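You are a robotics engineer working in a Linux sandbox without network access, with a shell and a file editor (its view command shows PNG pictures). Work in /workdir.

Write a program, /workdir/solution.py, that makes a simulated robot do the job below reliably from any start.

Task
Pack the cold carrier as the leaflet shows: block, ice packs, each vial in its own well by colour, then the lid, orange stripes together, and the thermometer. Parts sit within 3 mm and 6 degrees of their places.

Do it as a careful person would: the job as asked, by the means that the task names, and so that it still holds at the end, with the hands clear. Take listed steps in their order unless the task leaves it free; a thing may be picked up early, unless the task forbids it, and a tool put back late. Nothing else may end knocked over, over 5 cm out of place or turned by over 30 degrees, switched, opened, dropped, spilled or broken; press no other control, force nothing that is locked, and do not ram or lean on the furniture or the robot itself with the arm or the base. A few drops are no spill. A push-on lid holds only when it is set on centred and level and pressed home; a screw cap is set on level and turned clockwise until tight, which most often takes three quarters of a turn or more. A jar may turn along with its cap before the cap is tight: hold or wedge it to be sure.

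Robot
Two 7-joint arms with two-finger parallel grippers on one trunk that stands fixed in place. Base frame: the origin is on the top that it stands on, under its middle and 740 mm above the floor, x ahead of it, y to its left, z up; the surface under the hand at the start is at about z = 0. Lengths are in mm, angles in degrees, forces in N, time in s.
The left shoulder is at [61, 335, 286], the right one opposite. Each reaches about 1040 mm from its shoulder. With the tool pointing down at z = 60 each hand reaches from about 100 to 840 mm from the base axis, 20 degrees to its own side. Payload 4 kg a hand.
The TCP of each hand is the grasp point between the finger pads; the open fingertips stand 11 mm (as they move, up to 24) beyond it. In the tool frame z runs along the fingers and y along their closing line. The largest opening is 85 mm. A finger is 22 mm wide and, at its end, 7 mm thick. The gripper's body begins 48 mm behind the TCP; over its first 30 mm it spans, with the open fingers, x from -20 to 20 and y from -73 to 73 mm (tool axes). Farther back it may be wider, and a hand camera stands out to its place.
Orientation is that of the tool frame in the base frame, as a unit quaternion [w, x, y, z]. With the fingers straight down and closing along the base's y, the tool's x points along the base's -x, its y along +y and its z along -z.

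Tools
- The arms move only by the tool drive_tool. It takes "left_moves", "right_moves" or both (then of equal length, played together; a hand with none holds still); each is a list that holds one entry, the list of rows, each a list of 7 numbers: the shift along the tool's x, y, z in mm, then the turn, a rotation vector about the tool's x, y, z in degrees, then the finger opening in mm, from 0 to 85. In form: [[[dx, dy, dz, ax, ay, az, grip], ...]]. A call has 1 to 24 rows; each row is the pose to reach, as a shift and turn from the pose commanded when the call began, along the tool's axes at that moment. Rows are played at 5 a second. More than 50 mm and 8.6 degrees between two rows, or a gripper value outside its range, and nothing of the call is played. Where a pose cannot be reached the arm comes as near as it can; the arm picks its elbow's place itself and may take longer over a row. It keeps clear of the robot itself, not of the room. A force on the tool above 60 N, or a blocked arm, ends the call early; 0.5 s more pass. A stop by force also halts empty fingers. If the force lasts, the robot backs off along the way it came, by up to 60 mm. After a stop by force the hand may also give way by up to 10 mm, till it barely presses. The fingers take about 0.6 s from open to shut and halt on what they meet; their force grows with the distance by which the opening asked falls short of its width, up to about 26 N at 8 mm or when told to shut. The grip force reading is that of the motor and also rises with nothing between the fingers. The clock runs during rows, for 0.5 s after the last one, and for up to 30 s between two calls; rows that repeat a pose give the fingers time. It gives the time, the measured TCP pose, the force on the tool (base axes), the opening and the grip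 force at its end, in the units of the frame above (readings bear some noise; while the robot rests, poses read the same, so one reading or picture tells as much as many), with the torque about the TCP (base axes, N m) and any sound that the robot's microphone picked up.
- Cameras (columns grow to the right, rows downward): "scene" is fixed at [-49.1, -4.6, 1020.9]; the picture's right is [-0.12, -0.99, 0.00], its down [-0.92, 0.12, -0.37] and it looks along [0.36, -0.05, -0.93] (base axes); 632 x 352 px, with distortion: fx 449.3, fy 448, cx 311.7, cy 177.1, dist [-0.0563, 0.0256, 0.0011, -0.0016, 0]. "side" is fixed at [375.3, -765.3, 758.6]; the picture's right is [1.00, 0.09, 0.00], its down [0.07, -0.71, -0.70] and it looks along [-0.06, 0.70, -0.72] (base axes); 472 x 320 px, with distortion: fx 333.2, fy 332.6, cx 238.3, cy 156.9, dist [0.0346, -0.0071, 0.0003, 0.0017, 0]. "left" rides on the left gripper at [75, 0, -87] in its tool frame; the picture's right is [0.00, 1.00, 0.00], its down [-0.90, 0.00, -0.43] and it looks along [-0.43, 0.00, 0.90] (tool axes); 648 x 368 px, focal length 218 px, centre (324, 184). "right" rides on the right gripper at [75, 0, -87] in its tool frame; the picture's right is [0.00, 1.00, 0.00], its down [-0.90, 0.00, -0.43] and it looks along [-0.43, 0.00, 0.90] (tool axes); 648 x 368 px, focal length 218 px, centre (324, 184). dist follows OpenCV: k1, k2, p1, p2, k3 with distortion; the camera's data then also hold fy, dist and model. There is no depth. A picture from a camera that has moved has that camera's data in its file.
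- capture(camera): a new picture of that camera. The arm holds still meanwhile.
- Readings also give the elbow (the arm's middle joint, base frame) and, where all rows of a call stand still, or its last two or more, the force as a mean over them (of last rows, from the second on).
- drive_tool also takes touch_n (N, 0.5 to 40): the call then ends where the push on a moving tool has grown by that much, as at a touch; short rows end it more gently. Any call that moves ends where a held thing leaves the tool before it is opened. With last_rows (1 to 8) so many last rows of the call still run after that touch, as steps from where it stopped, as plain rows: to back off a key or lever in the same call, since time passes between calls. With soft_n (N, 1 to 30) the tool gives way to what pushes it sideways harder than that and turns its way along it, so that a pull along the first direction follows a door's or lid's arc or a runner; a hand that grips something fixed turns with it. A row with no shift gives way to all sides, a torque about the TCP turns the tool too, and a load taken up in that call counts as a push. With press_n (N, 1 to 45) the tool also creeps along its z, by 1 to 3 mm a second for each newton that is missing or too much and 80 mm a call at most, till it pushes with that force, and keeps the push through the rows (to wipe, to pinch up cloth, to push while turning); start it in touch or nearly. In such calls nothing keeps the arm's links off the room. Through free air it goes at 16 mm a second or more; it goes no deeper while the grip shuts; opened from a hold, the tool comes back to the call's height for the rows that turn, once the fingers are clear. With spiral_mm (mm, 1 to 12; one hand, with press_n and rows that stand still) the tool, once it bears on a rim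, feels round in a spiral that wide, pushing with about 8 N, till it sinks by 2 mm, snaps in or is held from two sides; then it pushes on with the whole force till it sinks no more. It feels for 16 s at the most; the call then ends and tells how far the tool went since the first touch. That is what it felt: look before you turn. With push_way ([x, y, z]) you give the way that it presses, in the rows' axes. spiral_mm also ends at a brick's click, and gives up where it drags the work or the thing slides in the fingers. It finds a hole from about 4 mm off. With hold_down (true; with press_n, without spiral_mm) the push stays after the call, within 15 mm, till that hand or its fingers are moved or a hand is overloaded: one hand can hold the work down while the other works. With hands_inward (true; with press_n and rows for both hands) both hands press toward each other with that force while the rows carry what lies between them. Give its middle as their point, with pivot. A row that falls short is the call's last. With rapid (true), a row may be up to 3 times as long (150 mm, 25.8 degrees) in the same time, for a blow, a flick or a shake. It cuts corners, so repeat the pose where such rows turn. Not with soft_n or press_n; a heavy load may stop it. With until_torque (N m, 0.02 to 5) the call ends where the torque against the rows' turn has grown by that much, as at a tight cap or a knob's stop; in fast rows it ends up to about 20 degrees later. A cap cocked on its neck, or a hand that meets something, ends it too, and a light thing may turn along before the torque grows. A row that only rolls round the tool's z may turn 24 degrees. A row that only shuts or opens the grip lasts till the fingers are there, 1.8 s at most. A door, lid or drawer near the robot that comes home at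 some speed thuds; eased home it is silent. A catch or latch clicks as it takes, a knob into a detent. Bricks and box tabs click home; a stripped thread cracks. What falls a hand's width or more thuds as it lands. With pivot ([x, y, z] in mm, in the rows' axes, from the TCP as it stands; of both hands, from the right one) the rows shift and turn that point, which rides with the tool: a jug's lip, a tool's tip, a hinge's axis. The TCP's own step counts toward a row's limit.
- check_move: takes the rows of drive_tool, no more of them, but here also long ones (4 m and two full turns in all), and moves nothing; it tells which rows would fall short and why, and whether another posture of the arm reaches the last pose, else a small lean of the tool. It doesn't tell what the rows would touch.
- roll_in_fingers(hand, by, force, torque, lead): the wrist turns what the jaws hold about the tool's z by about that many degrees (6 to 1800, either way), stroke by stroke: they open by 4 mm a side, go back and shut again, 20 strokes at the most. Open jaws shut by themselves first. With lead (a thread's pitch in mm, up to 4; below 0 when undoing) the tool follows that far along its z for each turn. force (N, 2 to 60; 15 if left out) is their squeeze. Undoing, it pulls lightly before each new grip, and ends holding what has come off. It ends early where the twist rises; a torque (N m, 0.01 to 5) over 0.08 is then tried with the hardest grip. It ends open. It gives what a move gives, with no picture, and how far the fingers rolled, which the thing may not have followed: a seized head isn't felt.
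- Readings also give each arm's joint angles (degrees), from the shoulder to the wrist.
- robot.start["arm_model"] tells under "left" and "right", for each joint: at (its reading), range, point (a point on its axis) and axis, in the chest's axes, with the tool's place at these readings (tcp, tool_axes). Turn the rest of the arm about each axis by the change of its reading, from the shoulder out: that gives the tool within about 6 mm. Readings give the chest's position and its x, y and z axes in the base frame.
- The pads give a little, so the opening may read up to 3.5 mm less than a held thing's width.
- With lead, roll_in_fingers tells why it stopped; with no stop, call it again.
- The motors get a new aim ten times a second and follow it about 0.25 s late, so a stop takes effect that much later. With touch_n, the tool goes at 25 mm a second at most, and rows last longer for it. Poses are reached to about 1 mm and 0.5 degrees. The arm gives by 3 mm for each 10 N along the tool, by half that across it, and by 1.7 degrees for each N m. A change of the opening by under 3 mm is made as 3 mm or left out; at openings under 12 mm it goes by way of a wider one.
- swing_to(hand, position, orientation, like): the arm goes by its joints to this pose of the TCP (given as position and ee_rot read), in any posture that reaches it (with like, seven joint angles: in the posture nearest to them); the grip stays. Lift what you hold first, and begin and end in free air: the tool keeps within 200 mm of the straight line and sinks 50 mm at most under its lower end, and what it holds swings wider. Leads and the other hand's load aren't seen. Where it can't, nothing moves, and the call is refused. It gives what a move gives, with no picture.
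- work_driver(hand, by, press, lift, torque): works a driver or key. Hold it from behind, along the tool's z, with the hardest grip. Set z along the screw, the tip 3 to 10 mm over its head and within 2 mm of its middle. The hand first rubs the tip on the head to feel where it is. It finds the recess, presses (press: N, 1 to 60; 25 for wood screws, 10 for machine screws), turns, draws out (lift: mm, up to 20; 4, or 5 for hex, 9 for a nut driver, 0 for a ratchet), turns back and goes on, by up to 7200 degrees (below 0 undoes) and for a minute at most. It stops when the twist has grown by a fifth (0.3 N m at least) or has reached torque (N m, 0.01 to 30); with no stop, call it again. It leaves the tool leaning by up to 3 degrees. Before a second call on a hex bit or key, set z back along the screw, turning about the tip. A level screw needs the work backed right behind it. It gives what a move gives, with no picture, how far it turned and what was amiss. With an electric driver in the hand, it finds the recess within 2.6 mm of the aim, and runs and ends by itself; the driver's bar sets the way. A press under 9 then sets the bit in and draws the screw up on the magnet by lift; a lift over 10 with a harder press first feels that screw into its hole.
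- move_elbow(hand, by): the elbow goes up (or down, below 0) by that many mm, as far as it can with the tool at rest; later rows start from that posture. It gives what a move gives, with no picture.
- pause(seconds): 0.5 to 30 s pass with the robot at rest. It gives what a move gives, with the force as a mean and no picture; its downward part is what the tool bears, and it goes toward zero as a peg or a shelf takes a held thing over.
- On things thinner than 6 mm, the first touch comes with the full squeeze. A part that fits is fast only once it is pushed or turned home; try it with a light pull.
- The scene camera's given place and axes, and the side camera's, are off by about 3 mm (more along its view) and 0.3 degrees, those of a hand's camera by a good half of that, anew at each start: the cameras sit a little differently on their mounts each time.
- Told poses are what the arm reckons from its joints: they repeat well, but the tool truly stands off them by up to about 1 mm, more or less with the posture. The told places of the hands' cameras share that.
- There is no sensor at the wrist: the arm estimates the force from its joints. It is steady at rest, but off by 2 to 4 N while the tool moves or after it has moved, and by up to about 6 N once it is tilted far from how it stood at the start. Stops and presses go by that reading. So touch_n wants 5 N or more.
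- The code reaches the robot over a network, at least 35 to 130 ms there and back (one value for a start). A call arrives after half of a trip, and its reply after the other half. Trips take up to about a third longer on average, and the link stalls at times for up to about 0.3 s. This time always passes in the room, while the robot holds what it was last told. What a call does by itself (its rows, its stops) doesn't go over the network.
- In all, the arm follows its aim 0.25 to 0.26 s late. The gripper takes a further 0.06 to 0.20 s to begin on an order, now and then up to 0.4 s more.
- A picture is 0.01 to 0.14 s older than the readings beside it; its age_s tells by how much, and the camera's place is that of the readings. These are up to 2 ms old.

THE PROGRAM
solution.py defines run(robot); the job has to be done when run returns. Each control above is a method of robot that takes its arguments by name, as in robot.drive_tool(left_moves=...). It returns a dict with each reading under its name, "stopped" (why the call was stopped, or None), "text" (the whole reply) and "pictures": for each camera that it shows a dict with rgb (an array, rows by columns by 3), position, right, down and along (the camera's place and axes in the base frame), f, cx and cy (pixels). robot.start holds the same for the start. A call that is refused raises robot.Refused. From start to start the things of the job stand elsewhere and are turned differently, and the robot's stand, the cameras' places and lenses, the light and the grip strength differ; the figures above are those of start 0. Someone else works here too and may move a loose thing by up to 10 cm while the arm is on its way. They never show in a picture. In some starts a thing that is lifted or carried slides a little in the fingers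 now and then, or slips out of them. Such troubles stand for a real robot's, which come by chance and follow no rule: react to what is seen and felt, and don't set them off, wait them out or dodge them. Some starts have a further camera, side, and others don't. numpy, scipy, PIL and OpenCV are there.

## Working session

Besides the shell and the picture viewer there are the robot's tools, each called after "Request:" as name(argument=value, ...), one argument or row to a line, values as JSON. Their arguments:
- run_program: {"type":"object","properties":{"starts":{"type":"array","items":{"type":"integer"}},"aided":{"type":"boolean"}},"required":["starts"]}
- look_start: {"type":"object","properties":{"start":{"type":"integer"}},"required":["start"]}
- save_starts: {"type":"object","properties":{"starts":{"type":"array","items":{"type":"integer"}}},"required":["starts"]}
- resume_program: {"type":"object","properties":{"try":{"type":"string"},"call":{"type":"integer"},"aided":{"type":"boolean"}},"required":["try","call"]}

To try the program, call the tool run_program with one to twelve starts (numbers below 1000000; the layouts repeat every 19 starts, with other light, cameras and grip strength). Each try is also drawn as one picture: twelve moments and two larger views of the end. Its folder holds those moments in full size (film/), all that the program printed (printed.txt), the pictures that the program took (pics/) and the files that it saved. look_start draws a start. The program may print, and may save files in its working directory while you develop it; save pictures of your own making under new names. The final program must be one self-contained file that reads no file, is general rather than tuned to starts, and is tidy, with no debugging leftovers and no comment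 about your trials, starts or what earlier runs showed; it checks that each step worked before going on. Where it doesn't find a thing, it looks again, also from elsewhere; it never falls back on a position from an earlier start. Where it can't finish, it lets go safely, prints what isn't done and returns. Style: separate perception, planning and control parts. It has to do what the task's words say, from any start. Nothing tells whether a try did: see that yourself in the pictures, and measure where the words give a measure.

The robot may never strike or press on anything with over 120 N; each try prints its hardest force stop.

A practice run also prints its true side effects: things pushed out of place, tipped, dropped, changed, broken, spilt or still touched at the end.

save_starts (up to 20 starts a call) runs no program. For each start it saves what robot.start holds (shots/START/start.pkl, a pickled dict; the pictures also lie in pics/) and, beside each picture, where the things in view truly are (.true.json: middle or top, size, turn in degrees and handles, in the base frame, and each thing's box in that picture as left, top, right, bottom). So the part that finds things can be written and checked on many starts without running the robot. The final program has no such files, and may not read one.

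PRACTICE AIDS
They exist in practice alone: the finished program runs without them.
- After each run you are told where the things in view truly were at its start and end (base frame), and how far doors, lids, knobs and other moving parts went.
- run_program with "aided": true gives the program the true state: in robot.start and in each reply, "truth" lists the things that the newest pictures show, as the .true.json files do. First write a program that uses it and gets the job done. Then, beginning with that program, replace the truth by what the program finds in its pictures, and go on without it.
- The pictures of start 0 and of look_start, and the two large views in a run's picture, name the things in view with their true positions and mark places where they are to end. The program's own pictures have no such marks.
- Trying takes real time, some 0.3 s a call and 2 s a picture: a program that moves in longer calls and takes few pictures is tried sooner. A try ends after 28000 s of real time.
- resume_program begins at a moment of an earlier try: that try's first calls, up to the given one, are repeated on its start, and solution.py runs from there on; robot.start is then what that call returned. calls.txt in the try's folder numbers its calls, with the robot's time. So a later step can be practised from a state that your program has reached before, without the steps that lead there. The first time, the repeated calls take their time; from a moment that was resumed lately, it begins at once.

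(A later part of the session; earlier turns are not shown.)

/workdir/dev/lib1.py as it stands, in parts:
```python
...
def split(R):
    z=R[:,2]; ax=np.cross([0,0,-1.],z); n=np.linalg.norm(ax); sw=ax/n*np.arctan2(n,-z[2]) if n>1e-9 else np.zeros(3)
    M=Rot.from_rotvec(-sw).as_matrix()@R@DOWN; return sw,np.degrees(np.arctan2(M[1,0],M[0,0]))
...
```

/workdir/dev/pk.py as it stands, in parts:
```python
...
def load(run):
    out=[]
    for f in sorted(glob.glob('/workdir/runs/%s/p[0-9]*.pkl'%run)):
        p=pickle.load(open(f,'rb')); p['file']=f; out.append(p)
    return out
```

```bash
cd /workdir/dev; head -30 ../runs/029*/log.txt | cut -c1-170; echo; f=../runs/028_start126/log.txt; n=$(grep -n "check:" $f | head -1 | cut -d: -f1); sed -n "$((n-8)),$((n+26))p" $f | sed 's/would fall short: row [0-9, ]*//' | cut -c1-190
```

```text
  #2 321s l n5 (112.3,-146.0,168.2 l2 y40) g85 w84.8 F[-1, -1, -1] j[61, 37, -38, 91, 27, 62, 33] 
  #4 326s l n23 (351.9,282.3,351.6 l0 y165) g85 w84.8 F[-3, -2, 0] j[7, -2, -2, 100, 0, 82, 6] 
  #5 328s l n3 (380.2,332.6,350.0 l0 y180) g85 w84.8 F[-2, 1, 0] j[2, 1, 3, 98, 0, 81, 1] 
  #6 329s l swing_to n1 (380.0,332.3,350.0 l0 y180) g0 w84.8 F[-2, 1, 0] j[2, 1, 3, 98, 0, 81, 1] {'hand': 'left', 'position': [380.0, 333.0, 350.0], 'orientation': [0.0,
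  #8 331s l n9 (328.1,559.8,320.2 l0 y-180) g85 w84.8 F[-1, -1, -1] j[-20, 6, 23, 98, -2, 76, 44] 
  #10 334s r n9 (379.2,-332.1,350.0 l0 y-180) g85 w85.3 F[-1, 1, 2] j[24, 1, 26, 98, 0, 82, 2] 
  #11 336s r swing_to n1 (379.5,-333.4,349.8 l0 y180) g0 w85.3 F[-1, 1, 1] j[24, 0, 26, 98, 0, 81, 1] {'hand': 'right', 'position': [380.0, -333.0, 350.0], 'orientation':
  #13 338s r n7 (299.3,-259.9,300.4 l0 y-180) g85 w85.3 F[-1, 1, 3] j[31, -8, 13, 115, 2, 73, -18] 
  #16 340s r n6 (299.8,-39.7,300.0 l0 y-180) g85 w85.3 F[-1, 0, 0] j[46, 10, -4, 96, 1, 73, -51] 
  #19 343s r n6 (480.8,-40.7,299.9 l0 y180) g85 w85.3 F[-1, 2, 0] j[36, 28, 2, 70, -1, 81, -33] 
  #22 345s r n6 (479.7,-259.9,299.9 l0 y180) g85 w85.3 F[-1, 1, 1] j[14, 17, 6, 88, -2, 75, -7] 
  #25 347s r n7 (479.8,-480.2,300.1 l0 y-180) g85 w85.3 F[0, 1, 1] j[-11, 20, 13, 84, -5, 77, 24] 
  #28 350s r n6 (300.1,-479.4,300.2 l0 y-180) g85 w85.3 F[0, 0, 1] j[-15, -3, 16, 111, 1, 72, 31] 
  #31 352s r n5 (330.3,-560.7,320.1 l0 y180) g85 w85.3 F[-1, 2, 0] j[-21, 7, 22, 97, -2, 76, 44] 
  #33 355s l n9 (380.9,333.1,349.9 l0 y-180) g85 w84.8 F[-1, 0, 1] j[2, 1, 3, 97, 0, 82, 1] 
  #34 356s l swing_to n1 (380.2,333.0,350.3 l0 y-180) g0 w84.8 F[-1, 2, 0] j[2, 1, 3, 97, 0, 82, 1] {'hand': 'left', 'position': [380.0, 333.0, 350.0], 'orientation': [0.
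  #36 358s l n6 (300.1,300.2,299.2 l0 y-180) g85 w84.8 F[-1, -1, 0] j[2, -8, -4, 115, 0, 72, -6] 
  #39 360s l n6 (298.9,119.5,300.3 l0 y180) g85 w84.8 F[-1, 2, 0] j[18, 4, -25, 105, 1, 72, -42] 
  #42 362s l n6 (480.1,120.9,299.9 l0 y180) g85 w84.8 F[-2, 2, -1] j[14, 24, -19, 79, 8, 78, -33] 
  #45 364s l n6 (479.4,299.3,300.9 l0 y-180) g85 w84.8 F[0, 1, 0] j[-7, 17, -14, 88, 4, 75, -8] 
  #48 367s l n6 (479.5,479.6,300.4 l0 y-180) g85 w84.8 F[-1, 0, 0] j[-27, 20, -10, 84, 3, 76, 17] 
  #51 369s l n6 (299.5,479.5,300.7 l0 y-180) g85 w84.8 F[0, 0, -1] j[-37, -2, -5, 110, 0, 72, 32] 
find[0] base ok 0.35/0.16 hint 0.00 [189.0,149.1,26.3 t0.2 y99.4] err(-0.0,0.1,0.3) true t0 y99.0 DOUBT  1.6s
find[1] leaflet ok 0.67/0.31 hint 0.00 [565.6,150.9,110.2 t59.8 y-90.0]  0.9s
find[2] lid ok 0.77/0.22 hint 0.00 [346.7,408.4,62.3 t0.1 y-90.0] err(-0.3,0.4,-0.7) true t0 y-90.0  1.9s
find[3] first board ok 0.62/0.62 hint 0.00 [286.0,-107.4,8.1 t0.2 y-90.0]  2.3s
find[4] second board ok 0.62/0.30 hint 0.00 [286.6,408.2,7.5 t0.0 y-90.0]  1.9s
find[5] basket ok 0.70/0.35 hint 0.00 [326.2,688.3,45.3 t0.2 y-179.9]  0.9s
find[6] block ok 0.50/0.15 hint 0.00 [188.7,148.6,45.9 t0.0 y99.2] err(-0.3,-0.4,0.9) true t0 y-81.0  4.4s
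find[7] first ice pack ok 0.64/-0.04 hint 0.00 [199.5,81.2,49.0 t0.0 y99.5] err(-0.5,0.2,0.0) true t0 y-81.0  2.2s
sed: invalid option -- '7'
Usage: sed [OPTION]... {script-only-if-no-other-script} [input-file]...

  -n, --quiet, --silent
                 suppress automatic printing of pattern space
      --debug
                 annotate program execution
  -e script, --expression=script
                 add the script to the commands to be executed
  -f script-file, --file=script-file
                 add the contents of script-file to the commands to be executed
  --follow-symlinks
                 follow symlinks when processing in place
  -i[SUFFIX], --in-place[=SUFFIX]
                 edit files in place (makes backup if SUFFIX supplied)
  -l N, --line-length=N
                 specify the desired line-wrap length for the 'l' command
  --posix
                 disable all GNU extensions.
  -E, -r, --regexp-extended
                 use extended regular expressions in the script
                 (for portability use POSIX -E).
  -s, --separate
                 consider files as separate rather than as a single,
                 continuous long stream.
      --sandbox
                 operate in sandbox mode (disable e/r/w commands).
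  -u, --unbuffered
                 load minimal amounts of data from the input files and flush
                 the output buffers more often
  -z, --null-data
                 separate lines by NUL characters
      --help     display this help and exit
      --version  output version information and exit

If no -e, --expression, -f, or --file option is given, then the first
non-option argument is taken as the sed script to interpret.  All
remaining arguments are names of input files; if no input files are
specified, then the standard input is read.

GNU sed home page: <https://www.gnu.org/software/sed/>.
General help using GNU software: <https://www.gnu.org/gethelp/>.
```

```bash
cd /workdir/dev; head -24 ../runs/028_start126/log.txt | sed 's/would fall short: row [0-9, ]*//' | cut -c1-200 | awk 'NR<4||NR>14'; python - <<'EOF'
import pickle,numpy as np
from scipy.spatial.transform import Rotation as R
import glob
for f in sorted(glob.glob('/workdir/shots/*/start.pkl'),key=lambda f:int(f.split('/')[3])):
    s=int(f.split('/')[3])
    if s>=19: continue
    d=pickle.load(open(f,'rb'))
    print(s,[ (np.round(d[h+'_position']).astype(int).tolist(),np.round(d[h+'_joint angles']).astype(int).tolist()) for h in('left','right')])
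EOF
```

```text
  #1 check: left hand (row 6: joint 6, 7 at its end (1 is at the shoulder); short by 14.0 mm and 10.0 degrees; another posture of the arm reaches the last pose)
  #2 check: left hand (row 6: joint 6, 7 at its end (1 is at the shoulder); short by 16.0 mm and 13.0 degrees; another posture of the arm reaches the last pose)
  #3 check: left hand (row 6: joint 6, 7 at its end (1 is at the shoulder); short by 12.0 mm and 9.0 degrees; another posture of the arm reaches the last pose)
  #15 check: left hand (row 6: joint 6, 7 at its end (1 is at the shoulder); short by 2.0 mm and 15.0 degrees; another posture of the arm reaches the last pose)
  #16 check: left hand (row 6: joint 6, 7 at its end (1 is at the shoulder); short by 1.0 mm and 7.0 degrees; another posture of the arm reaches the last pose)
  #17 3s l n4 (412.9,353.5,350.2 l0 y0) g85 w85.2 F[1, 0, -2] j[113, -34, 78, 94, 34, 94, 144] 
  #18 11s l swing_to n1 (380.2,332.9,350.2 l0 y-180) g0 w85.2 F[0, 1, 2] j[16, 1, 17, 98, 0, 81, 1] {'hand': 'left', 'position': [380.0, 333.0, 350.0], 'orientation': [0.0, 1.0, -6.123233995736766e-17
  #20 13s l n9 (329.9,559.8,320.2 l0 y-180) g85 w85.2 F[1, 1, 0] j[-9, 7, 36, 98, -4, 76, 46] 
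  #22 19s r n23 (379.3,-263.2,349.9 l0 y-144) g85 w85.2 F[0, 2, 1] j[33, 1, 22, 97, -1, 81, 25] 
  #23 20s r n6 (380.7,-332.9,349.6 l0 y-180) g85 w85.2 F[1, 0, -1] j[26, 1, 27, 98, 0, 82, 2] 
  #24 23s r swing_to n1 (380.4,-332.7,350.6 l0 y-180) g0 w85.2 F[1, 2, 0] j[26, 1, 27, 98, 0, 82, 2] {'hand': 'right', 'position': [380.0, -333.0, 350.0], 'orientation': [0.0, 1.0, -6.123233995736766e
  #26 25s r n7 (299.8,-260.1,299.2 l0 y180) g85 w85.2 F[2, 1, 0] j[33, -8, 15, 115, 2, 72, -19] 
  #29 27s r n7 (300.6,-39.1,299.9 l0 y180) g85 w85.2 F[2, 1, 0] j[48, 10, -3, 96, 1, 73, -51] 
0 [([443, 121, 308], [7, 21, -31, 84, 11, 78, 142]), ([446, -310, 311], [-49, 37, -89, 92, 37, 88, 138])]
1 [([422, 448, 354], [25, 12, 54, 89, -9, 84, -151]), ([456, -56, 261], [22, 27, -20, 81, 10, 73, 137])]
2 [([432, 441, 288], [9, 13, 32, 97, -7, 72, -155]), ([374, 31, 330], [48, 23, -1, 73, 0, 84, 131])]
3 [([449, 101, 295], [13, 22, -25, 83, 10, 77, 141]), ([376, -264, 350], [120, -30, 74, 98, 29, 91, 132])]
4 [([456, 61, 364], [30, 23, -6, 67, 2, 90, 144]), ([431, -333, 310], [121, -41, 79, 98, 40, 91, 136])]
5 [([444, 118, 259], [5, 24, -34, 90, 14, 70, 138]), ([472, -270, 325], [-37, 33, -78, 84, 32, 88, 140])]
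6 [([457, 54, 366], [23, 25, -20, 65, 8, 91, 139]), ([378, -262, 360], [120, -29, 74, 97, 28, 92, 133])]
7 [([458, 44, 365], [27, 26, -16, 64, 7, 91, 139]), ([438, -438, 331], [31, 17, 64, 91, -16, 82, -146])]
8 [([490, 571, 263], [-11, 28, 30, 80, -14, 75, -139]), ([376, 8, 307], [47, 22, 1, 80, 0, 79, 134])]
9 [([452, 83, 300], [20, 23, -19, 80, 8, 78, 141]), ([408, -359, 342], [112, -37, 75, 96, 36, 94, 142])]
10 [([433, 517, 356], [-2, 15, 34, 82, -9, 85, -144]), ([375, -21, 277], [42, 20, -3, 88, 1, 72, 135])]
11 [([369, 71, 347], [28, 13, -15, 84, 4, 83, 137]), ([475, -265, 316], [-36, 33, -76, 85, 32, 86, 140])]
12 [([462, 553, 275], [-6, 24, 35, 86, -14, 75, -138]), ([375, 30, 316], [49, 23, 1, 75, 0, 82, 132])]
13 [([445, 114, 281], [8, 23, -31, 86, 12, 74, 140]), ([512, -360, 268], [35, 31, 63, 88, -28, 78, -150])]
14 [([430, 616, 268], [-23, 24, 23, 84, -10, 73, -133]), ([374, 45, 293], [51, 25, 2, 76, -1, 78, 131])]
15 [([369, 73, 358], [27, 13, -16, 83, 4, 85, 137]), ([365, -280, 356], [112, -28, 71, 99, 26, 90, 136])]
16 [([441, 132, 342], [7, 18, -29, 80, 9, 84, 144]), ([406, -216, 354], [-24, 12, -52, 89, 10, 83, 151])]
17 [([456, 59, 365], [24, 24, -17, 66, 7, 91, 140]), ([379, -261, 357], [121, -29, 75, 97, 28, 91, 133])]
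18 [([452, 504, 302], [2, 19, 36, 88, -11, 77, -145]), ([376, 12, 357], [48, 21, 1, 71, 0, 88, 133])]
```

```bash
cd /workdir; ls runs/028_start123 | head -20; cat runs/028_start123/printed.txt; head -c 600 runs/028_start123/calls.txt; df -h . | tail -1; du -sh runs
```

```text
calls.txt
film
film.png
log.txt
pics
printed.txt
rec.pkl
solution.py
The carrier is packed.
calls 416 time 630.6 cpu 105
1 0.1 s check_move
2 5.4 s drive_tool
3 6.8 s drive_tool
4 7.0 s check_move
5 12.2 s drive_tool
6 13.9 s drive_tool
7 16.4 s swing_to
8 16.5 s check_move
9 18.6 s drive_tool
10 18.7 s capture
11 18.9 s check_move
12 20.9 s drive_tool
13 21.1 s capture
14 21.2 s check_move
15 23.1 s drive_tool
16 23.2 s capture
17 23.4 s check_move
18 25.4 s drive_tool
19 25.5 s capture
20 25.7 s check_move
21 27.7 s drive_tool
22 27.8 s capture
23 28.0 s check_move
24 29.9 s drive_tool
25 30.0 s capture
26 30.9 s check_move
27 32.6 s drive_tool
28 32.7 s check_move
29 35.2 s drive_tool
30 36.2 s swing_to
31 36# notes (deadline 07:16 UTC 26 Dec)
/dev/vda        252G  4.8G   77G   6% /
2.7G	runs
```

Request:
run_program(
  starts=[129,130,131,132,133,134],
  aided=true,
)

```text
start 129: the program ran to its end; ended at 469 s after 364 calls; force stops 0; side effects: none; picture: runs/030_start129/film.png
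truly, at the start (base frame, mm): cold carrier base middle [359.0, -86.0, 26.0], turned -2.0 degrees; cold block middle [462.0, -268.0, 37.0], turned -90.0 degrees; cold carrier lid middle [447.0, 208.0, 63.0], turned -90.0 degrees; frozen vial middle [362.0, -233.0, 29.0], turned -90.0 degrees; frozen vial middle [362.0, -308.0, 29.0], turned -90.0 degrees; frozen vial middle [362.0, -383.0, 29.0], turned -90.0 degrees; frozen vial middle [297.0, -233.0, 29.0], turned -90.0 degrees; frozen vial middle [297.0, -308.0, 29.0], turned -90.0 degrees; frozen vial middle [362.0, -467.0, 25.0], turned 2.0 degrees; ice pack middle [307.0, 258.0, 37.0], turned -90.0 degrees; ice pack middle [307.0, 158.0, 37.0], turned -90.0 degrees; dial thermometer middle [462.0, -383.0, 28.0], turned -90.0 degrees; vial board middle [387.0, -308.0, 19.0], turned -90.0 degrees; cold carrier leaflet middle [643.0, -63.0, 133.0], turned -89.0 degrees; ice pack board middle [387.0, 208.0, 8.0], turned -90.0 degrees
truly, at the end (base frame, mm): cold carrier base middle [359.0, -86.0, 26.0], turned -2.0 degrees; cold block middle [360.0, -86.0, 45.0], turned -2.0 degrees; cold carrier lid middle [359.0, -86.0, 89.0], turned -2.0 degrees; frozen vial middle [359.0, -100.0, 65.0], turned -76.0 degrees; frozen vial middle [393.0, -102.0, 65.0], turned -24.0 degrees; frozen vial middle [327.0, -71.0, 65.0], turned -33.0 degrees; frozen vial middle [361.0, -72.0, 65.0], turned -78.0 degrees; frozen vial middle [395.0, -73.0, 65.0], turned -59.0 degrees; frozen vial middle [326.0, -98.0, 65.0], turned 78.0 degrees; ice pack middle [428.0, -89.0, 49.0], turned 178.0 degrees; ice pack middle [291.0, -84.0, 49.0], turned 178.0 degrees; dial thermometer middle [417.0, -54.0, 102.0], turned -2.0 degrees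; teal t-shirt middle [404.0, 480.0, 49.0], its own corners (two of the hem, then the upper outer ends) [[413.0, 387.0, 10.0], [385.0, 490.0, 7.0], [534.0, 399.0, 17.0], [344.0, 412.0, 6.0]], the middle of its top edge [436.0, 589.0, 10.0], 12% lying open; laundry basket middle [427.0, 488.0, 43.0], turned 0.0 degrees; vial board middle [387.0, -308.0, 19.0], turned -90.0 degrees
The carrier is packed.
calls 364 time 469.0 cpu 82

start 130: the program ran to its end; ended at 582 s after 399 calls; force stops 0; side effects: none; picture: runs/030_start130/film.png
truly, at the start (base frame, mm): cold carrier base middle [395.0, -67.0, 26.0], turned -4.0 degrees; cold block middle [468.0, -281.0, 37.0], turned -76.0 degrees; cold carrier lid middle [447.0, 208.0, 63.0], turned -90.0 degrees; frozen vial middle [353.0, -227.0, 29.0], turned -90.0 degrees; frozen vial middle [353.0, -302.0, 29.0], turned -90.0 degrees; frozen vial middle [353.0, -377.0, 29.0], turned -90.0 degrees; frozen vial middle [288.0, -227.0, 29.0], turned -90.0 degrees; frozen vial middle [288.0, -302.0, 29.0], turned -90.0 degrees; frozen vial middle [330.0, -447.0, 25.0], turned 141.0 degrees; ice pack middle [307.0, 258.0, 37.0], turned -90.0 degrees; ice pack middle [307.0, 158.0, 37.0], turned -90.0 degrees; dial thermometer middle [567.0, -433.0, 24.0], turned 55.0 degrees; vial board middle [378.0, -302.0, 19.0], turned -90.0 degrees; cold carrier leaflet middle [644.0, -50.0, 133.0], turned -90.0 degrees; ice pack board middle [387.0, 208.0, 8.0], turned -90.0 degrees
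truly, at the end (base frame, mm): cold carrier base middle [395.0, -67.0, 26.0], turned -4.0 degrees; cold block middle [396.0, -67.0, 45.0], turned -4.0 degrees; cold carrier lid middle [396.0, -66.0, 89.0], turned -4.0 degrees; frozen vial middle [395.0, -81.0, 65.0], turned -80.0 degrees; frozen vial middle [428.0, -83.0, 65.0], turned -30.0 degrees; frozen vial middle [364.0, -50.0, 65.0], turned -60.0 degrees; frozen vial middle [397.0, -53.0, 65.0], turned -74.0 degrees; frozen vial middle [430.0, -55.0, 65.0], turned -70.0 degrees; frozen vial middle [361.0, -78.0, 65.0], turned -146.0 degrees; ice pack middle [464.0, -72.0, 49.0], turned 176.0 degrees; ice pack middle [327.0, -61.0, 49.0], turned 176.0 degrees; dial thermometer middle [455.0, -36.0, 102.0], turned -4.0 degrees; teal t-shirt middle [404.0, 480.0, 49.0], its own corners (two of the hem, then the upper outer ends) [[413.0, 387.0, 10.0], [385.0, 490.0, 7.0], [534.0, 399.0, 17.0], [344.0, 412.0, 6.0]], the middle of its top edge [436.0, 589.0, 10.0], 12% lying open; laundry basket middle [427.0, 488.0, 43.0], turned 0.0 degrees; vial board middle [378.0, -302.0, 19.0], turned -90.0 degrees
The carrier is packed.
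calls 399 time 581.4 cpu 104

start 131: the program ran to its end; ended at 486 s after 366 calls; force stops 0; side effects: none; picture: runs/030_start131/film.png
truly, at the start (base frame, mm): cold carrier base middle [201.0, -31.0, 26.0], turned -33.0 degrees; cold block middle [394.0, -275.0, 37.0], turned 95.0 degrees; cold carrier lid middle [325.0, 232.0, 63.0], turned -92.0 degrees; frozen vial middle [262.0, -233.0, 29.0], turned -90.0 degrees; frozen vial middle [262.0, -308.0, 29.0], turned -90.0 degrees; frozen vial middle [262.0, -383.0, 29.0], turned -90.0 degrees; frozen vial middle [197.0, -233.0, 29.0], turned -90.0 degrees; frozen vial middle [197.0, -308.0, 29.0], turned -90.0 degrees; frozen vial middle [220.0, -446.0, 25.0], turned -9.0 degrees; ice pack middle [206.0, 275.0, 37.0], turned -91.0 degrees; ice pack middle [204.0, 175.0, 37.0], turned -91.0 degrees; dial thermometer middle [362.0, -383.0, 28.0], turned -90.0 degrees; cold carrier leaflet middle [548.0, -65.0, 133.0], turned -90.0 degrees; vial board middle [287.0, -308.0, 19.0], turned -90.0 degrees; ice pack board middle [285.0, 223.0, 8.0], turned -91.0 degrees
truly, at the end (base frame, mm): cold carrier base middle [201.0, -31.0, 26.0], turned -33.0 degrees; cold block middle [201.0, -31.0, 45.0], turned 146.0 degrees; cold carrier lid middle [202.0, -31.0, 89.0], turned -33.0 degrees; frozen vial middle [193.0, -43.0, 65.0], turned -54.0 degrees; frozen vial middle [222.0, -61.0, 65.0], turned -37.0 degrees; frozen vial middle [181.0, 0.0, 65.0], turned -12.0 degrees; frozen vial middle [209.0, -20.0, 65.0], turned -78.0 degrees; frozen vial middle [237.0, -39.0, 65.0], turned -78.0 degrees; frozen vial middle [165.0, -24.0, 65.0], turned 80.0 degrees; ice pack middle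 [259.0, -68.0, 49.0], turned -33.0 degrees; ice pack middle [144.0, 6.0, 49.0], turned 147.0 degrees; dial thermometer middle [268.0, -32.0, 102.0], turned -34.0 degrees; teal t-shirt middle [304.0, 480.0, 49.0], its own corners (two of the hem, then the upper outer ends) [[313.0, 387.0, 10.0], [285.0, 490.0, 7.0], [434.0, 399.0, 17.0], [244.0, 412.0, 6.0]], the middle of its top edge [336.0, 589.0, 10.0], 12% lying open; laundry basket middle [327.0, 488.0, 43.0], turned 0.0 degrees; vial board middle [287.0, -308.0, 19.0], turned -90.0 degrees
The carrier is packed.
calls 366 time 486.0 cpu 88

start 132: the program ran to its end; ended at 520 s after 395 calls; force stops 0; side effects: none; picture: runs/030_start132/film.png
truly, at the start (base frame, mm): cold carrier base middle [328.0, 190.0, 26.0], turned -175.0 degrees; cold block middle [436.0, 20.0, 37.0], turned 97.0 degrees; cold carrier lid middle [447.0, 408.0, 63.0], turned -90.0 degrees; frozen vial middle [362.0, -33.0, 29.0], turned -90.0 degrees; frozen vial middle [362.0, -108.0, 29.0], turned -90.0 degrees; frozen vial middle [362.0, -183.0, 29.0], turned -90.0 degrees; frozen vial middle [297.0, -33.0, 29.0], turned -90.0 degrees; frozen vial middle [297.0, -108.0, 29.0], turned -90.0 degrees; frozen vial middle [297.0, -183.0, 29.0], turned -90.0 degrees; ice pack middle [307.0, 458.0, 37.0], turned -90.0 degrees; ice pack middle [307.0, 358.0, 37.0], turned -90.0 degrees; dial thermometer middle [606.0, -153.0, 24.0], turned -62.0 degrees; vial board middle [387.0, -108.0, 19.0], turned -90.0 degrees; teal t-shirt middle [404.0, 680.0, 49.0], its own corners (two of the hem, then the upper outer ends) [[413.0, 587.0, 10.0], [385.0, 690.0, 7.0], [534.0, 599.0, 17.0], [344.0, 612.0, 6.0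]], the middle of its top edge [436.0, 789.0, 10.0], 12% lying open; cold carrier leaflet middle [644.0, 150.0, 133.0], turned -90.0 degrees; laundry basket middle [427.0, 688.0, 43.0], turned 0.0 degrees
truly, at the end (base frame, mm): cold carrier base middle [328.0, 190.0, 26.0], turned -175.0 degrees; cold block middle [328.0, 190.0, 45.0], turned -175.0 degrees; cold carrier lid middle [329.0, 189.0, 89.0], turned -175.0 degrees; frozen vial middle [327.0, 204.0, 65.0], turned -76.0 degrees; frozen vial middle [293.0, 201.0, 65.0], turned -73.0 degrees; frozen vial middle [363.0, 179.0, 65.0], turned -50.0 degrees; frozen vial middle [329.0, 176.0, 65.0], turned -69.0 degrees; frozen vial middle [295.0, 173.0, 65.0], turned -62.0 degrees; frozen vial middle [361.0, 207.0, 65.0], turned -64.0 degrees; ice pack middle [396.0, 195.0, 49.0], turned -175.0 degrees; ice pack middle [260.0, 184.0, 49.0], turned -175.0 degrees; dial thermometer middle [276.0, 151.0, 102.0], turned -175.0 degrees; teal t-shirt middle [404.0, 680.0, 49.0], its own corners (two of the hem, then the upper outer ends) [[413.0, 587.0, 10.0], [385.0, 690.0, 7.0], [534.0, 599.0, 17.0], [344.0, 612.0, 6.0]], the middle of its top edge [436.0, 789.0, 10.0], 12% lying open; laundry basket middle [427.0, 688.0, 43.0], turned 0.0 degrees; ice pack board middle [387.0, 408.0, 8.0], turned -90.0 degrees
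The carrier is packed.
calls 395 time 520.0 cpu 96

start 133: the program ran to its end; ended at 517 s after 373 calls; force stops 0; side effects: none; picture: runs/030_start133/film.png
truly, at the start (base frame, mm): cold carrier base middle [408.0, -63.0, 26.0], turned 1.0 degrees; cold block middle [458.0, -204.0, 37.0], turned 87.0 degrees; cold carrier lid middle [447.0, 208.0, 63.0], turned -90.0 degrees; frozen vial middle [362.0, -233.0, 29.0], turned -90.0 degrees; frozen vial middle [362.0, -308.0, 29.0], turned -90.0 degrees; frozen vial middle [337.0, -446.0, 25.0], turned 2.0 degrees; frozen vial middle [297.0, -233.0, 29.0], turned -90.0 degrees; frozen vial middle [240.0, -323.0, 25.0], turned 106.0 degrees; frozen vial middle [251.0, -446.0, 25.0], turned -2.0 degrees; ice pack middle [307.0, 258.0, 37.0], turned -90.0 degrees; ice pack middle [307.0, 158.0, 37.0], turned -90.0 degrees; dial thermometer middle [462.0, -383.0, 28.0], turned -90.0 degrees; ice pack board middle [387.0, 208.0, 8.0], turned -90.0 degrees; vial board middle [387.0, -308.0, 19.0], turned -90.0 degrees; cold carrier leaflet middle [644.0, -50.0, 133.0], turned -90.0 degrees; teal t-shirt middle [404.0, 480.0, 49.0], its own corners (two of the hem, then the upper outer ends) [[413.0, 387.0, 10.0], [385.0, 490.0, 7.0], [534.0, 399.0, 17.0], [344.0, 412.0, 6.0]], the middle of its top edge [436.0, 589.0, 10.0], 12% lying open
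truly, at the end (base frame, mm): cold carrier base middle [408.0, -63.0, 26.0], turned 1.0 degrees; cold block middle [409.0, -63.0, 45.0], turned 0.0 degrees; cold carrier lid middle [409.0, -62.0, 89.0], turned 1.0 degrees; frozen vial middle [409.0, -77.0, 65.0], turned -37.0 degrees; frozen vial middle [443.0, -76.0, 65.0], turned -35.0 degrees; frozen vial middle [375.0, -49.0, 65.0], turned 66.0 degrees; frozen vial middle [409.0, -48.0, 65.0], turned -80.0 degrees; frozen vial middle [443.0, -49.0, 65.0], turned 131.0 degrees; frozen vial middle [375.0, -77.0, 65.0], turned 124.0 degrees; ice pack middle [476.0, -62.0, 49.0], turned -180.0 degrees; ice pack middle [340.0, -63.0, 49.0], turned -180.0 degrees; dial thermometer middle [465.0, -27.0, 102.0], turned 0.0 degrees; teal t-shirt middle [404.0, 480.0, 49.0], its own corners (two of the hem, then the upper outer ends) [[413.0, 387.0, 10.0], [385.0, 490.0, 7.0], [534.0, 399.0, 17.0], [344.0, 412.0, 6.0]], the middle of its top edge [436.0, 589.0, 10.0], 12% lying open; laundry basket middle [427.0, 488.0, 43.0], turned 0.0 degrees; vial board middle [387.0, -308.0, 19.0], turned -90.0 degrees
The carrier is packed.
calls 373 time 516.7 cpu 80

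start 134: the program ran to its end; ended at 458 s after 356 calls; force stops 0; side effects: none; picture: runs/030_start134/film.png
truly, at the start (base frame, mm): cold carrier base middle [445.0, 147.0, 26.0], turned 101.0 degrees; cold block middle [450.0, -17.0, 37.0], turned -170.0 degrees; cold carrier lid middle [447.0, 408.0, 63.0], turned -90.0 degrees; frozen vial middle [362.0, -33.0, 29.0], turned -90.0 degrees; frozen vial middle [362.0, -108.0, 29.0], turned -90.0 degrees; frozen vial middle [362.0, -183.0, 29.0], turned -90.0 degrees; frozen vial middle [297.0, -33.0, 29.0], turned -90.0 degrees; frozen vial middle [297.0, -108.0, 29.0], turned -90.0 degrees; frozen vial middle [191.0, -167.0, 25.0], turned 2.0 degrees; ice pack middle [307.0, 458.0, 37.0], turned -90.0 degrees; ice pack middle [307.0, 358.0, 37.0], turned -90.0 degrees; dial thermometer middle [462.0, -183.0, 28.0], turned -90.0 degrees; teal t-shirt middle [404.0, 680.0, 49.0], its own corners (two of the hem, then the upper outer ends) [[413.0, 587.0, 10.0], [385.0, 690.0, 7.0], [534.0, 599.0, 17.0], [344.0, 612.0, 6.0]], the middle of its top edge [436.0, 789.0, 10.0], 12% lying open; vial board middle [387.0, -108.0, 19.0], turned -90.0 degrees; laundry basket middle [427.0, 688.0, 43.0], turned 0.0 degrees; ice pack board middle [387.0, 408.0, 8.0], turned -90.0 degrees
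truly, at the end (base frame, mm): cold carrier base middle [445.0, 147.0, 26.0], turned 101.0 degrees; cold block middle [446.0, 146.0, 45.0], turned -79.0 degrees; cold carrier lid middle [445.0, 147.0, 89.0], turned 101.0 degrees; frozen vial middle [459.0, 149.0, 65.0], turned -60.0 degrees; frozen vial middle [453.0, 182.0, 65.0], turned -56.0 degrees; frozen vial middle [438.0, 110.0, 65.0], turned -87.0 degrees; frozen vial middle [432.0, 144.0, 65.0], turned -63.0 degrees; frozen vial middle [426.0, 177.0, 65.0], turned -78.0 degrees; ice pack middle [458.0, 81.0, 49.0], turned -79.0 degrees; ice pack middle [432.0, 214.0, 49.0], turned -79.0 degrees; dial thermometer middle [401.0, 195.0, 102.0], turned 101.0 degrees; teal t-shirt middle [404.0, 680.0, 49.0], its own corners (two of the hem, then the upper outer ends) [[413.0, 587.0, 10.0], [385.0, 690.0, 7.0], [534.0, 599.0, 17.0], [344.0, 612.0, 6.0]], the middle of its top edge [436.0, 789.0, 10.0], 12% lying open; laundry basket middle [427.0, 688.0, 43.0], turned 0.0 degrees; ice pack board middle [387.0, 408.0, 8.0], turned -90.0 degrees
The carrier is packed.
calls 356 time 457.9 cpu 79
```

```bash
cd /workdir; grep -c "MISHAP" runs/02[5678]*/log.txt runs/030*/log.txt | grep -v ":0" | tr '\n' ' '; echo; grep -h "MISHAP" runs/02[4567]*/log.txt | sed 's/the \(first\|second\) ice/the ice/; s/[a-z]* vial/vial/' | sort | uniq -c | sort -rn; awk 'length>100{print FILENAME":"FNR": "$0}' src/*.py | sed 's/src\///; s/_[a-z]*\.py//'
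```

```text
runs/025_start101/log.txt:1 runs/025_start104/log.txt:2 runs/025_start107/log.txt:1 runs/025_start111/log.txt:1 runs/026_start112/log.txt:1 runs/026_start115/log.txt:7 runs/027_start115/log.txt:3 runs/027_start119/log.txt:2 runs/028_start128/log.txt:8 
      6 !! MISHAP there is no place for the lid
      3 !! MISHAP the ice pack has slipped
      2 !! MISHAP the ice pack can't be put in the way it is held
      2 !! MISHAP the block has slipped
      1 !! MISHAP the thermometer is not where it was
      1 !! MISHAP the thermometer has slipped
      1 !! MISHAP the ice pack doesn't find its hole
      1 !! MISHAP the fingers met something on the way to the ice pack
      1 !! MISHAP the carrier is not to be seen
b:100:     [Prism(286, 214, 20, 0, 92)], [(Prism(286, 214, 20, 85, 85), -1), (Prism(277, 205, 16, 85, 85), 1)],
b:114:     BASE.solids + [Prism(97, 53.2, 1.5, 52, 66)] + [Prism(17.9, 55.6, 5, 52, 80, x=x) for x in SLOTS]
b:125:          **{f"{colour} vial": Step(shift(*well, 40), "block", 26) for colour, well in WELLS.items()},
b:134:     turns = {LID: [], BLOCK: [(0, 0, 180)], ICE_PACK: [(0, 0, 180), (180, 0, 0), (0, 180, 0)]}[shape]
b:135:     return [shift(*shape.middle) @ turn(*axes) @ shift(*-shape.middle) for axes in [(0, 0, 0)] + turns]
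c:245:     chosen = np.flatnonzero(view.is_near(middles, shape) & (view.shows(middles) | (shape.reach > 80)))
c:331:     points = carry(pose, shape.middle) + np.vstack([ring * (shape.reach + gap) for gap in (8, 14, 20, 26)])
c:332:     busy = np.concatenate([norm(view.colours(view.spread_edges(0.9), points), axis=1)[view.shows(points)]
c:355:     merit = np.sqrt(here) * np.exp(-(offsets[8:-8] / reach) ** 2) * (here > before) * (here >= after)
c:393:             weights.append(clearness * np.minimum(length[use], 3) * (1 + np.abs(outline.darker[use])))
c:400:             step = np.linalg.solve(weighted @ rows + stiffness, weighted @ misses - stiffness @ change)
c:437:             rated = rate_edges(shape, trials, views, step) + 0.5 * rate_colours(shape, trials, views)
c:473:             return view.pixels(carry(inv(CAMERA_MOUNT @ shift(*error[:3]) @ turn(*error[3:6])), spots_))
c:483:                 np.sqrt(clearness) * (((found - project(e, points)) * normals).sum(1) - e[6]) / 0.15,
d:243:         flats = [flat for flat in (levelled(shape, free), levelled(shape, guess)) if flat is not None]
d:264:             edges, colour, _ = judge(appearance(shape, pose), pose, bare if alone else views, others)
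d:268:             rated.append(((edges + bonus) * min(1, colour + 0.25) * self.has_room(thing, pose), pose))
d:273:         return base is not None and (np.abs(carry(inv(base), point))[:2] < BASE.solids[0].half[:2]).all()
d:283:             if abs(other.shape.reach - shape.reach) < 5 and norm(other.middle - middle) < 0.8 * shape.girth:
d:359:         vials = [name for name, step in STEPS.items() if step.support == "block" and self.is_seated(name)]
e:12: STAND = Thing("stand", Shape([cylinder(100, 0, 125), cylinder(76, 0, 800), Prism(90, 60, 0, 60, 130, x=40)]
e:38:     count = int(np.ceil(max(norm(way) / spacing, (norm(change[:3]) + abs(change[3])) / ROW_TURN, 1)))
e:40:             @ turn(z=first[3] + part * change[3]) @ DOWN for part in np.arange(1, count + 1) / count]
e:122:             gap = min(gap, *((solid.distance(own) - radii[near]).min() for solid in thing.shape.solids))
e:149:     return [Grasp(frame @ DOWN @ turn(y=side * lean) @ shift(-side * aside, 0, beyond - fingertip(width))
e:184:                 (shift(z=44), 13, (40, 50), 4, 0, 5), (shift(z=44.5), 13, (35, 45, 55), 3.7, 7.3, 10),
e:206:     """Poses in which a shape rests at one of the places with one of the tilts, facing eight ways."""
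e:250:                     if not far or clearance([first] + crossing, opening, [], load)[1] >= TRAVEL_HEIGHT:
e:258:             sink = crossing[-1:] + glide(crossing[-1], goal) if crossing[-1][2, 3] > goal[2, 3] + 5 else []
e:261:                     and clearance([first] + crossing, opening, obstacles, load)[0] >= TRAVEL_MARGIN):
e:295:                     options.append((cost + abs(twist) + moved[2, 3] + min(strain(hand, moved), 100), moved))
e:322:                 best = min(best, (narrowness + 4 * max(0, 4 - spare) + 30 * max(0, -spare), width + gap))
e:338:         poses, approaches = np.array([(grasp.pose, grasp.approach) for grasp in grasps]).swapaxes(0, 1)
e:343:             now, then, last = (posture(hand, pose)[2] for pose in (tools[hand], picks[hand], places))
e:344:             costs.append([grasp.cost for grasp in grasps] + np.array([[cost] for _, cost in targets])
e:353:                 obstacles = [Thing(thing.name, thing.shape, thing_pose)] + self.obstacles(hand, thing)
e:368:                     heapq.heappush(ready, (cost, flat, Transfer(cost, hand, grasp, pick, opening, place, release)))
e:377:         boards = [other.middle[1] for other in self.scene.known() if other.shape in (BOARD, VIAL_BOARD)]
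e:385:                                for distance in (min(thing.shape.reach + 15, 75), thing.shape.reach + 15))
e:395:         merit = room - 0.05 * norm(places[:, :2] - near[:2], axis=1) - 0.1 * np.abs(places[:, 0] - 380)
f:60:         arrived = not self.reading["stopped"] and distance < 6 and angle < 4 and "press_n" not in options
f:92:         self._drive(glide(self.aim, raised(self.aim, height), spacing=20) + [raised(self.aim, height)])
g:38:         """Takes the first of the planner's paths that the arm can follow; tells if there was one."""
g:110:         sides = points[:, 1] if np.ptp(points[:, 1]) > 300 else np.full(len(points), points[:, 1].mean())
g:127:             ring = thing.last_place * [1, 1, 0] + [(-55, -70, 0), (55, -70, 0), (55, 70, 0), (-55, 70, 0)]
g:140:         """Two poses to look at a thing from, the first if possible right behind one that holds it."""
g:154:         views = [view for view, _ in self.look_from(arm, self.close_viewpoints(arm, thing, pick)[::-1])]
g:177:         return (direct, True) if direct and not (detour and detour.cost < direct.cost + 80) else (detour, False)
g:203:             arm.follow(next(path for path in (glide(arm.aim, transfer.place, way) for way in (False, True))
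g:254:             hover = self.planner.in_the_clear(arm.hand, raised(place, step.depth + height), arm.opening, arm.load)
g:306:                     aside = shift(*hop @ np.array([np.cross(place[:3, 1], [0, 0, 1]), place[:3, 1]]))
g:319:         above = self.planner.in_the_clear(arm.hand, raised(transfer.place, 30), arm.opening, arm.load)
g:340:         if not (self.scene.find(thing, views, None, [thing.pose]) and self.scene.is_seated(thing.name)
```

```bash
cd /workdir; for f in runs/0{24,25,26,27,28,30}*/log.txt; do awk -v f=$(echo $f | cut -d/ -f2) '/^== carry_out/{on=1} on && /^find.* ok /{for(i=1;i<=NF;i++) if($i=="hint"){split($(i-1),a,"/"); if($(i+1)<0.5*a[1] && $(i+1)!="0.00") print f, $0}}' $f; done | cut -c1-150
```

```text
025_start107 find[73] thermometer ok 0.60/0.47 hint 0.11 [370.1,156.6,102.7 t0.0 y179.6] err(0.1,-0.4,0.7) true t0 y-179.0 needle 3.1 0.9s
026_start113 find[70] thermometer ok 0.64/0.37 hint 0.14 [275.6,150.4,103.2 t0.0 y-92.0] err(0.6,-0.6,1.2) true t0 y-92.0 needle 83.4 0.8s
028_start126 find[73] thermometer ok 0.57/0.39 hint 0.14 [371.6,156.4,101.6 t0.0 y177.8] err(0.6,0.4,-0.4) true t0 y178.0 needle 1.2 1.1s
```

```bash
cd /workdir; for f in runs/0{18,19,2?,30}*/log.txt; do awk -v f=$(echo $f | cut -d/ -f2) '/^== /{st=$2} st!="" && st!="seek" && /^find.* ok /{for(i=1;i<=NF;i++) if($i=="hint"){split($(i-1),a,"/"); if($(i+1)<0.1) print f, st, $0}}' $f; done | cut -c1-150; cd dev; python - <<'EOF'
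import pickle,glob,numpy as np
for d in sorted(glob.glob('/workdir/runs/02[4-8]*')+glob.glob('/workdir/runs/030*')):
    try: rec=pickle.load(open(d+'/rec.pkl','rb'))
    except Exception as e: continue
    seen={}
    for k,r in enumerate(rec):
        for t in r['truth']:
            if t['name'] in('cold carrier base','vial board','ice pack board','cold carrier leaflet','laundry basket') and 'centre' in t:
                c=np.array(t['centre'])
                if t['name'] in seen and np.linalg.norm(c-seen[t['name']])>4: print(d[-12:],k,r['name'],t['name'],(c-seen[t['name']]).round())
                seen[t['name']]=c
EOF
```

```text
018_start88 inspect find[16] green vial ok 0.34/0.10 hint 0.00 [456.9,-196.6,24.0 t134.1 y-101.7] err(106.9,63.4,-1.0) true t0 y141.0 DOUBT  3.5s
018_start88 inspect find[17] blue vial ok 0.50/0.47 hint 0.00 [346.0,-119.0,21.6 t90.0 y31.3] err(-16.0,-11.0,-7.4) true t0 y-90.0  0.9s
018_start88 inspect find[39] blue vial ok 0.63/0.00 hint 0.00 [361.4,-109.3,29.2 t0.0 y0.5] err(-0.6,-1.3,0.2) true t0 y-90.0  0.4s
018_start92 inspect find[66] lid ok 0.72/0.12 hint 0.09 [383.2,182.3,61.8 t0.0 y-92.3] err(0.2,-0.7,-1.2) true t0 y-92.0  0.9s
018_start94 inspect find[74] thermometer ok 0.53/0.40 hint 0.07 [278.5,150.4,101.5 t0.0 y-178.8] err(2.5,0.4,-0.5) true t0 y-176.0 needle -3.5 2.0s
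019_start102 inspect find[31] thermometer ok 0.41/0.27 hint 0.00 [464.0,-223.1,52.0 t180.0 y-1.0] err(1.0,10.9,24.0) true t0 y0.0  0.8s
019_start102 inspect find[52] thermometer ok 0.64/0.26 hint 0.00 [462.2,-235.0,28.2 t0.0 y0.8] err(-0.8,-1.0,0.2) true t0 y0.0 needle 89.6 0.7s
025_start101 inspect find[28] lid ok 0.71/0.16 hint 0.00 [477.7,213.3,62.6 t0.0 y-85.4] err(-0.3,-0.7,-0.4) true t0 y-86.0  0.6s
025_start104 inspect find[39] thermometer ok 0.45/0.31 hint 0.00 [495.2,-306.9,23.7 t90.0 y-0.4] err(12.2,0.1,-0.3) true t180 y48.0  1.8s
```

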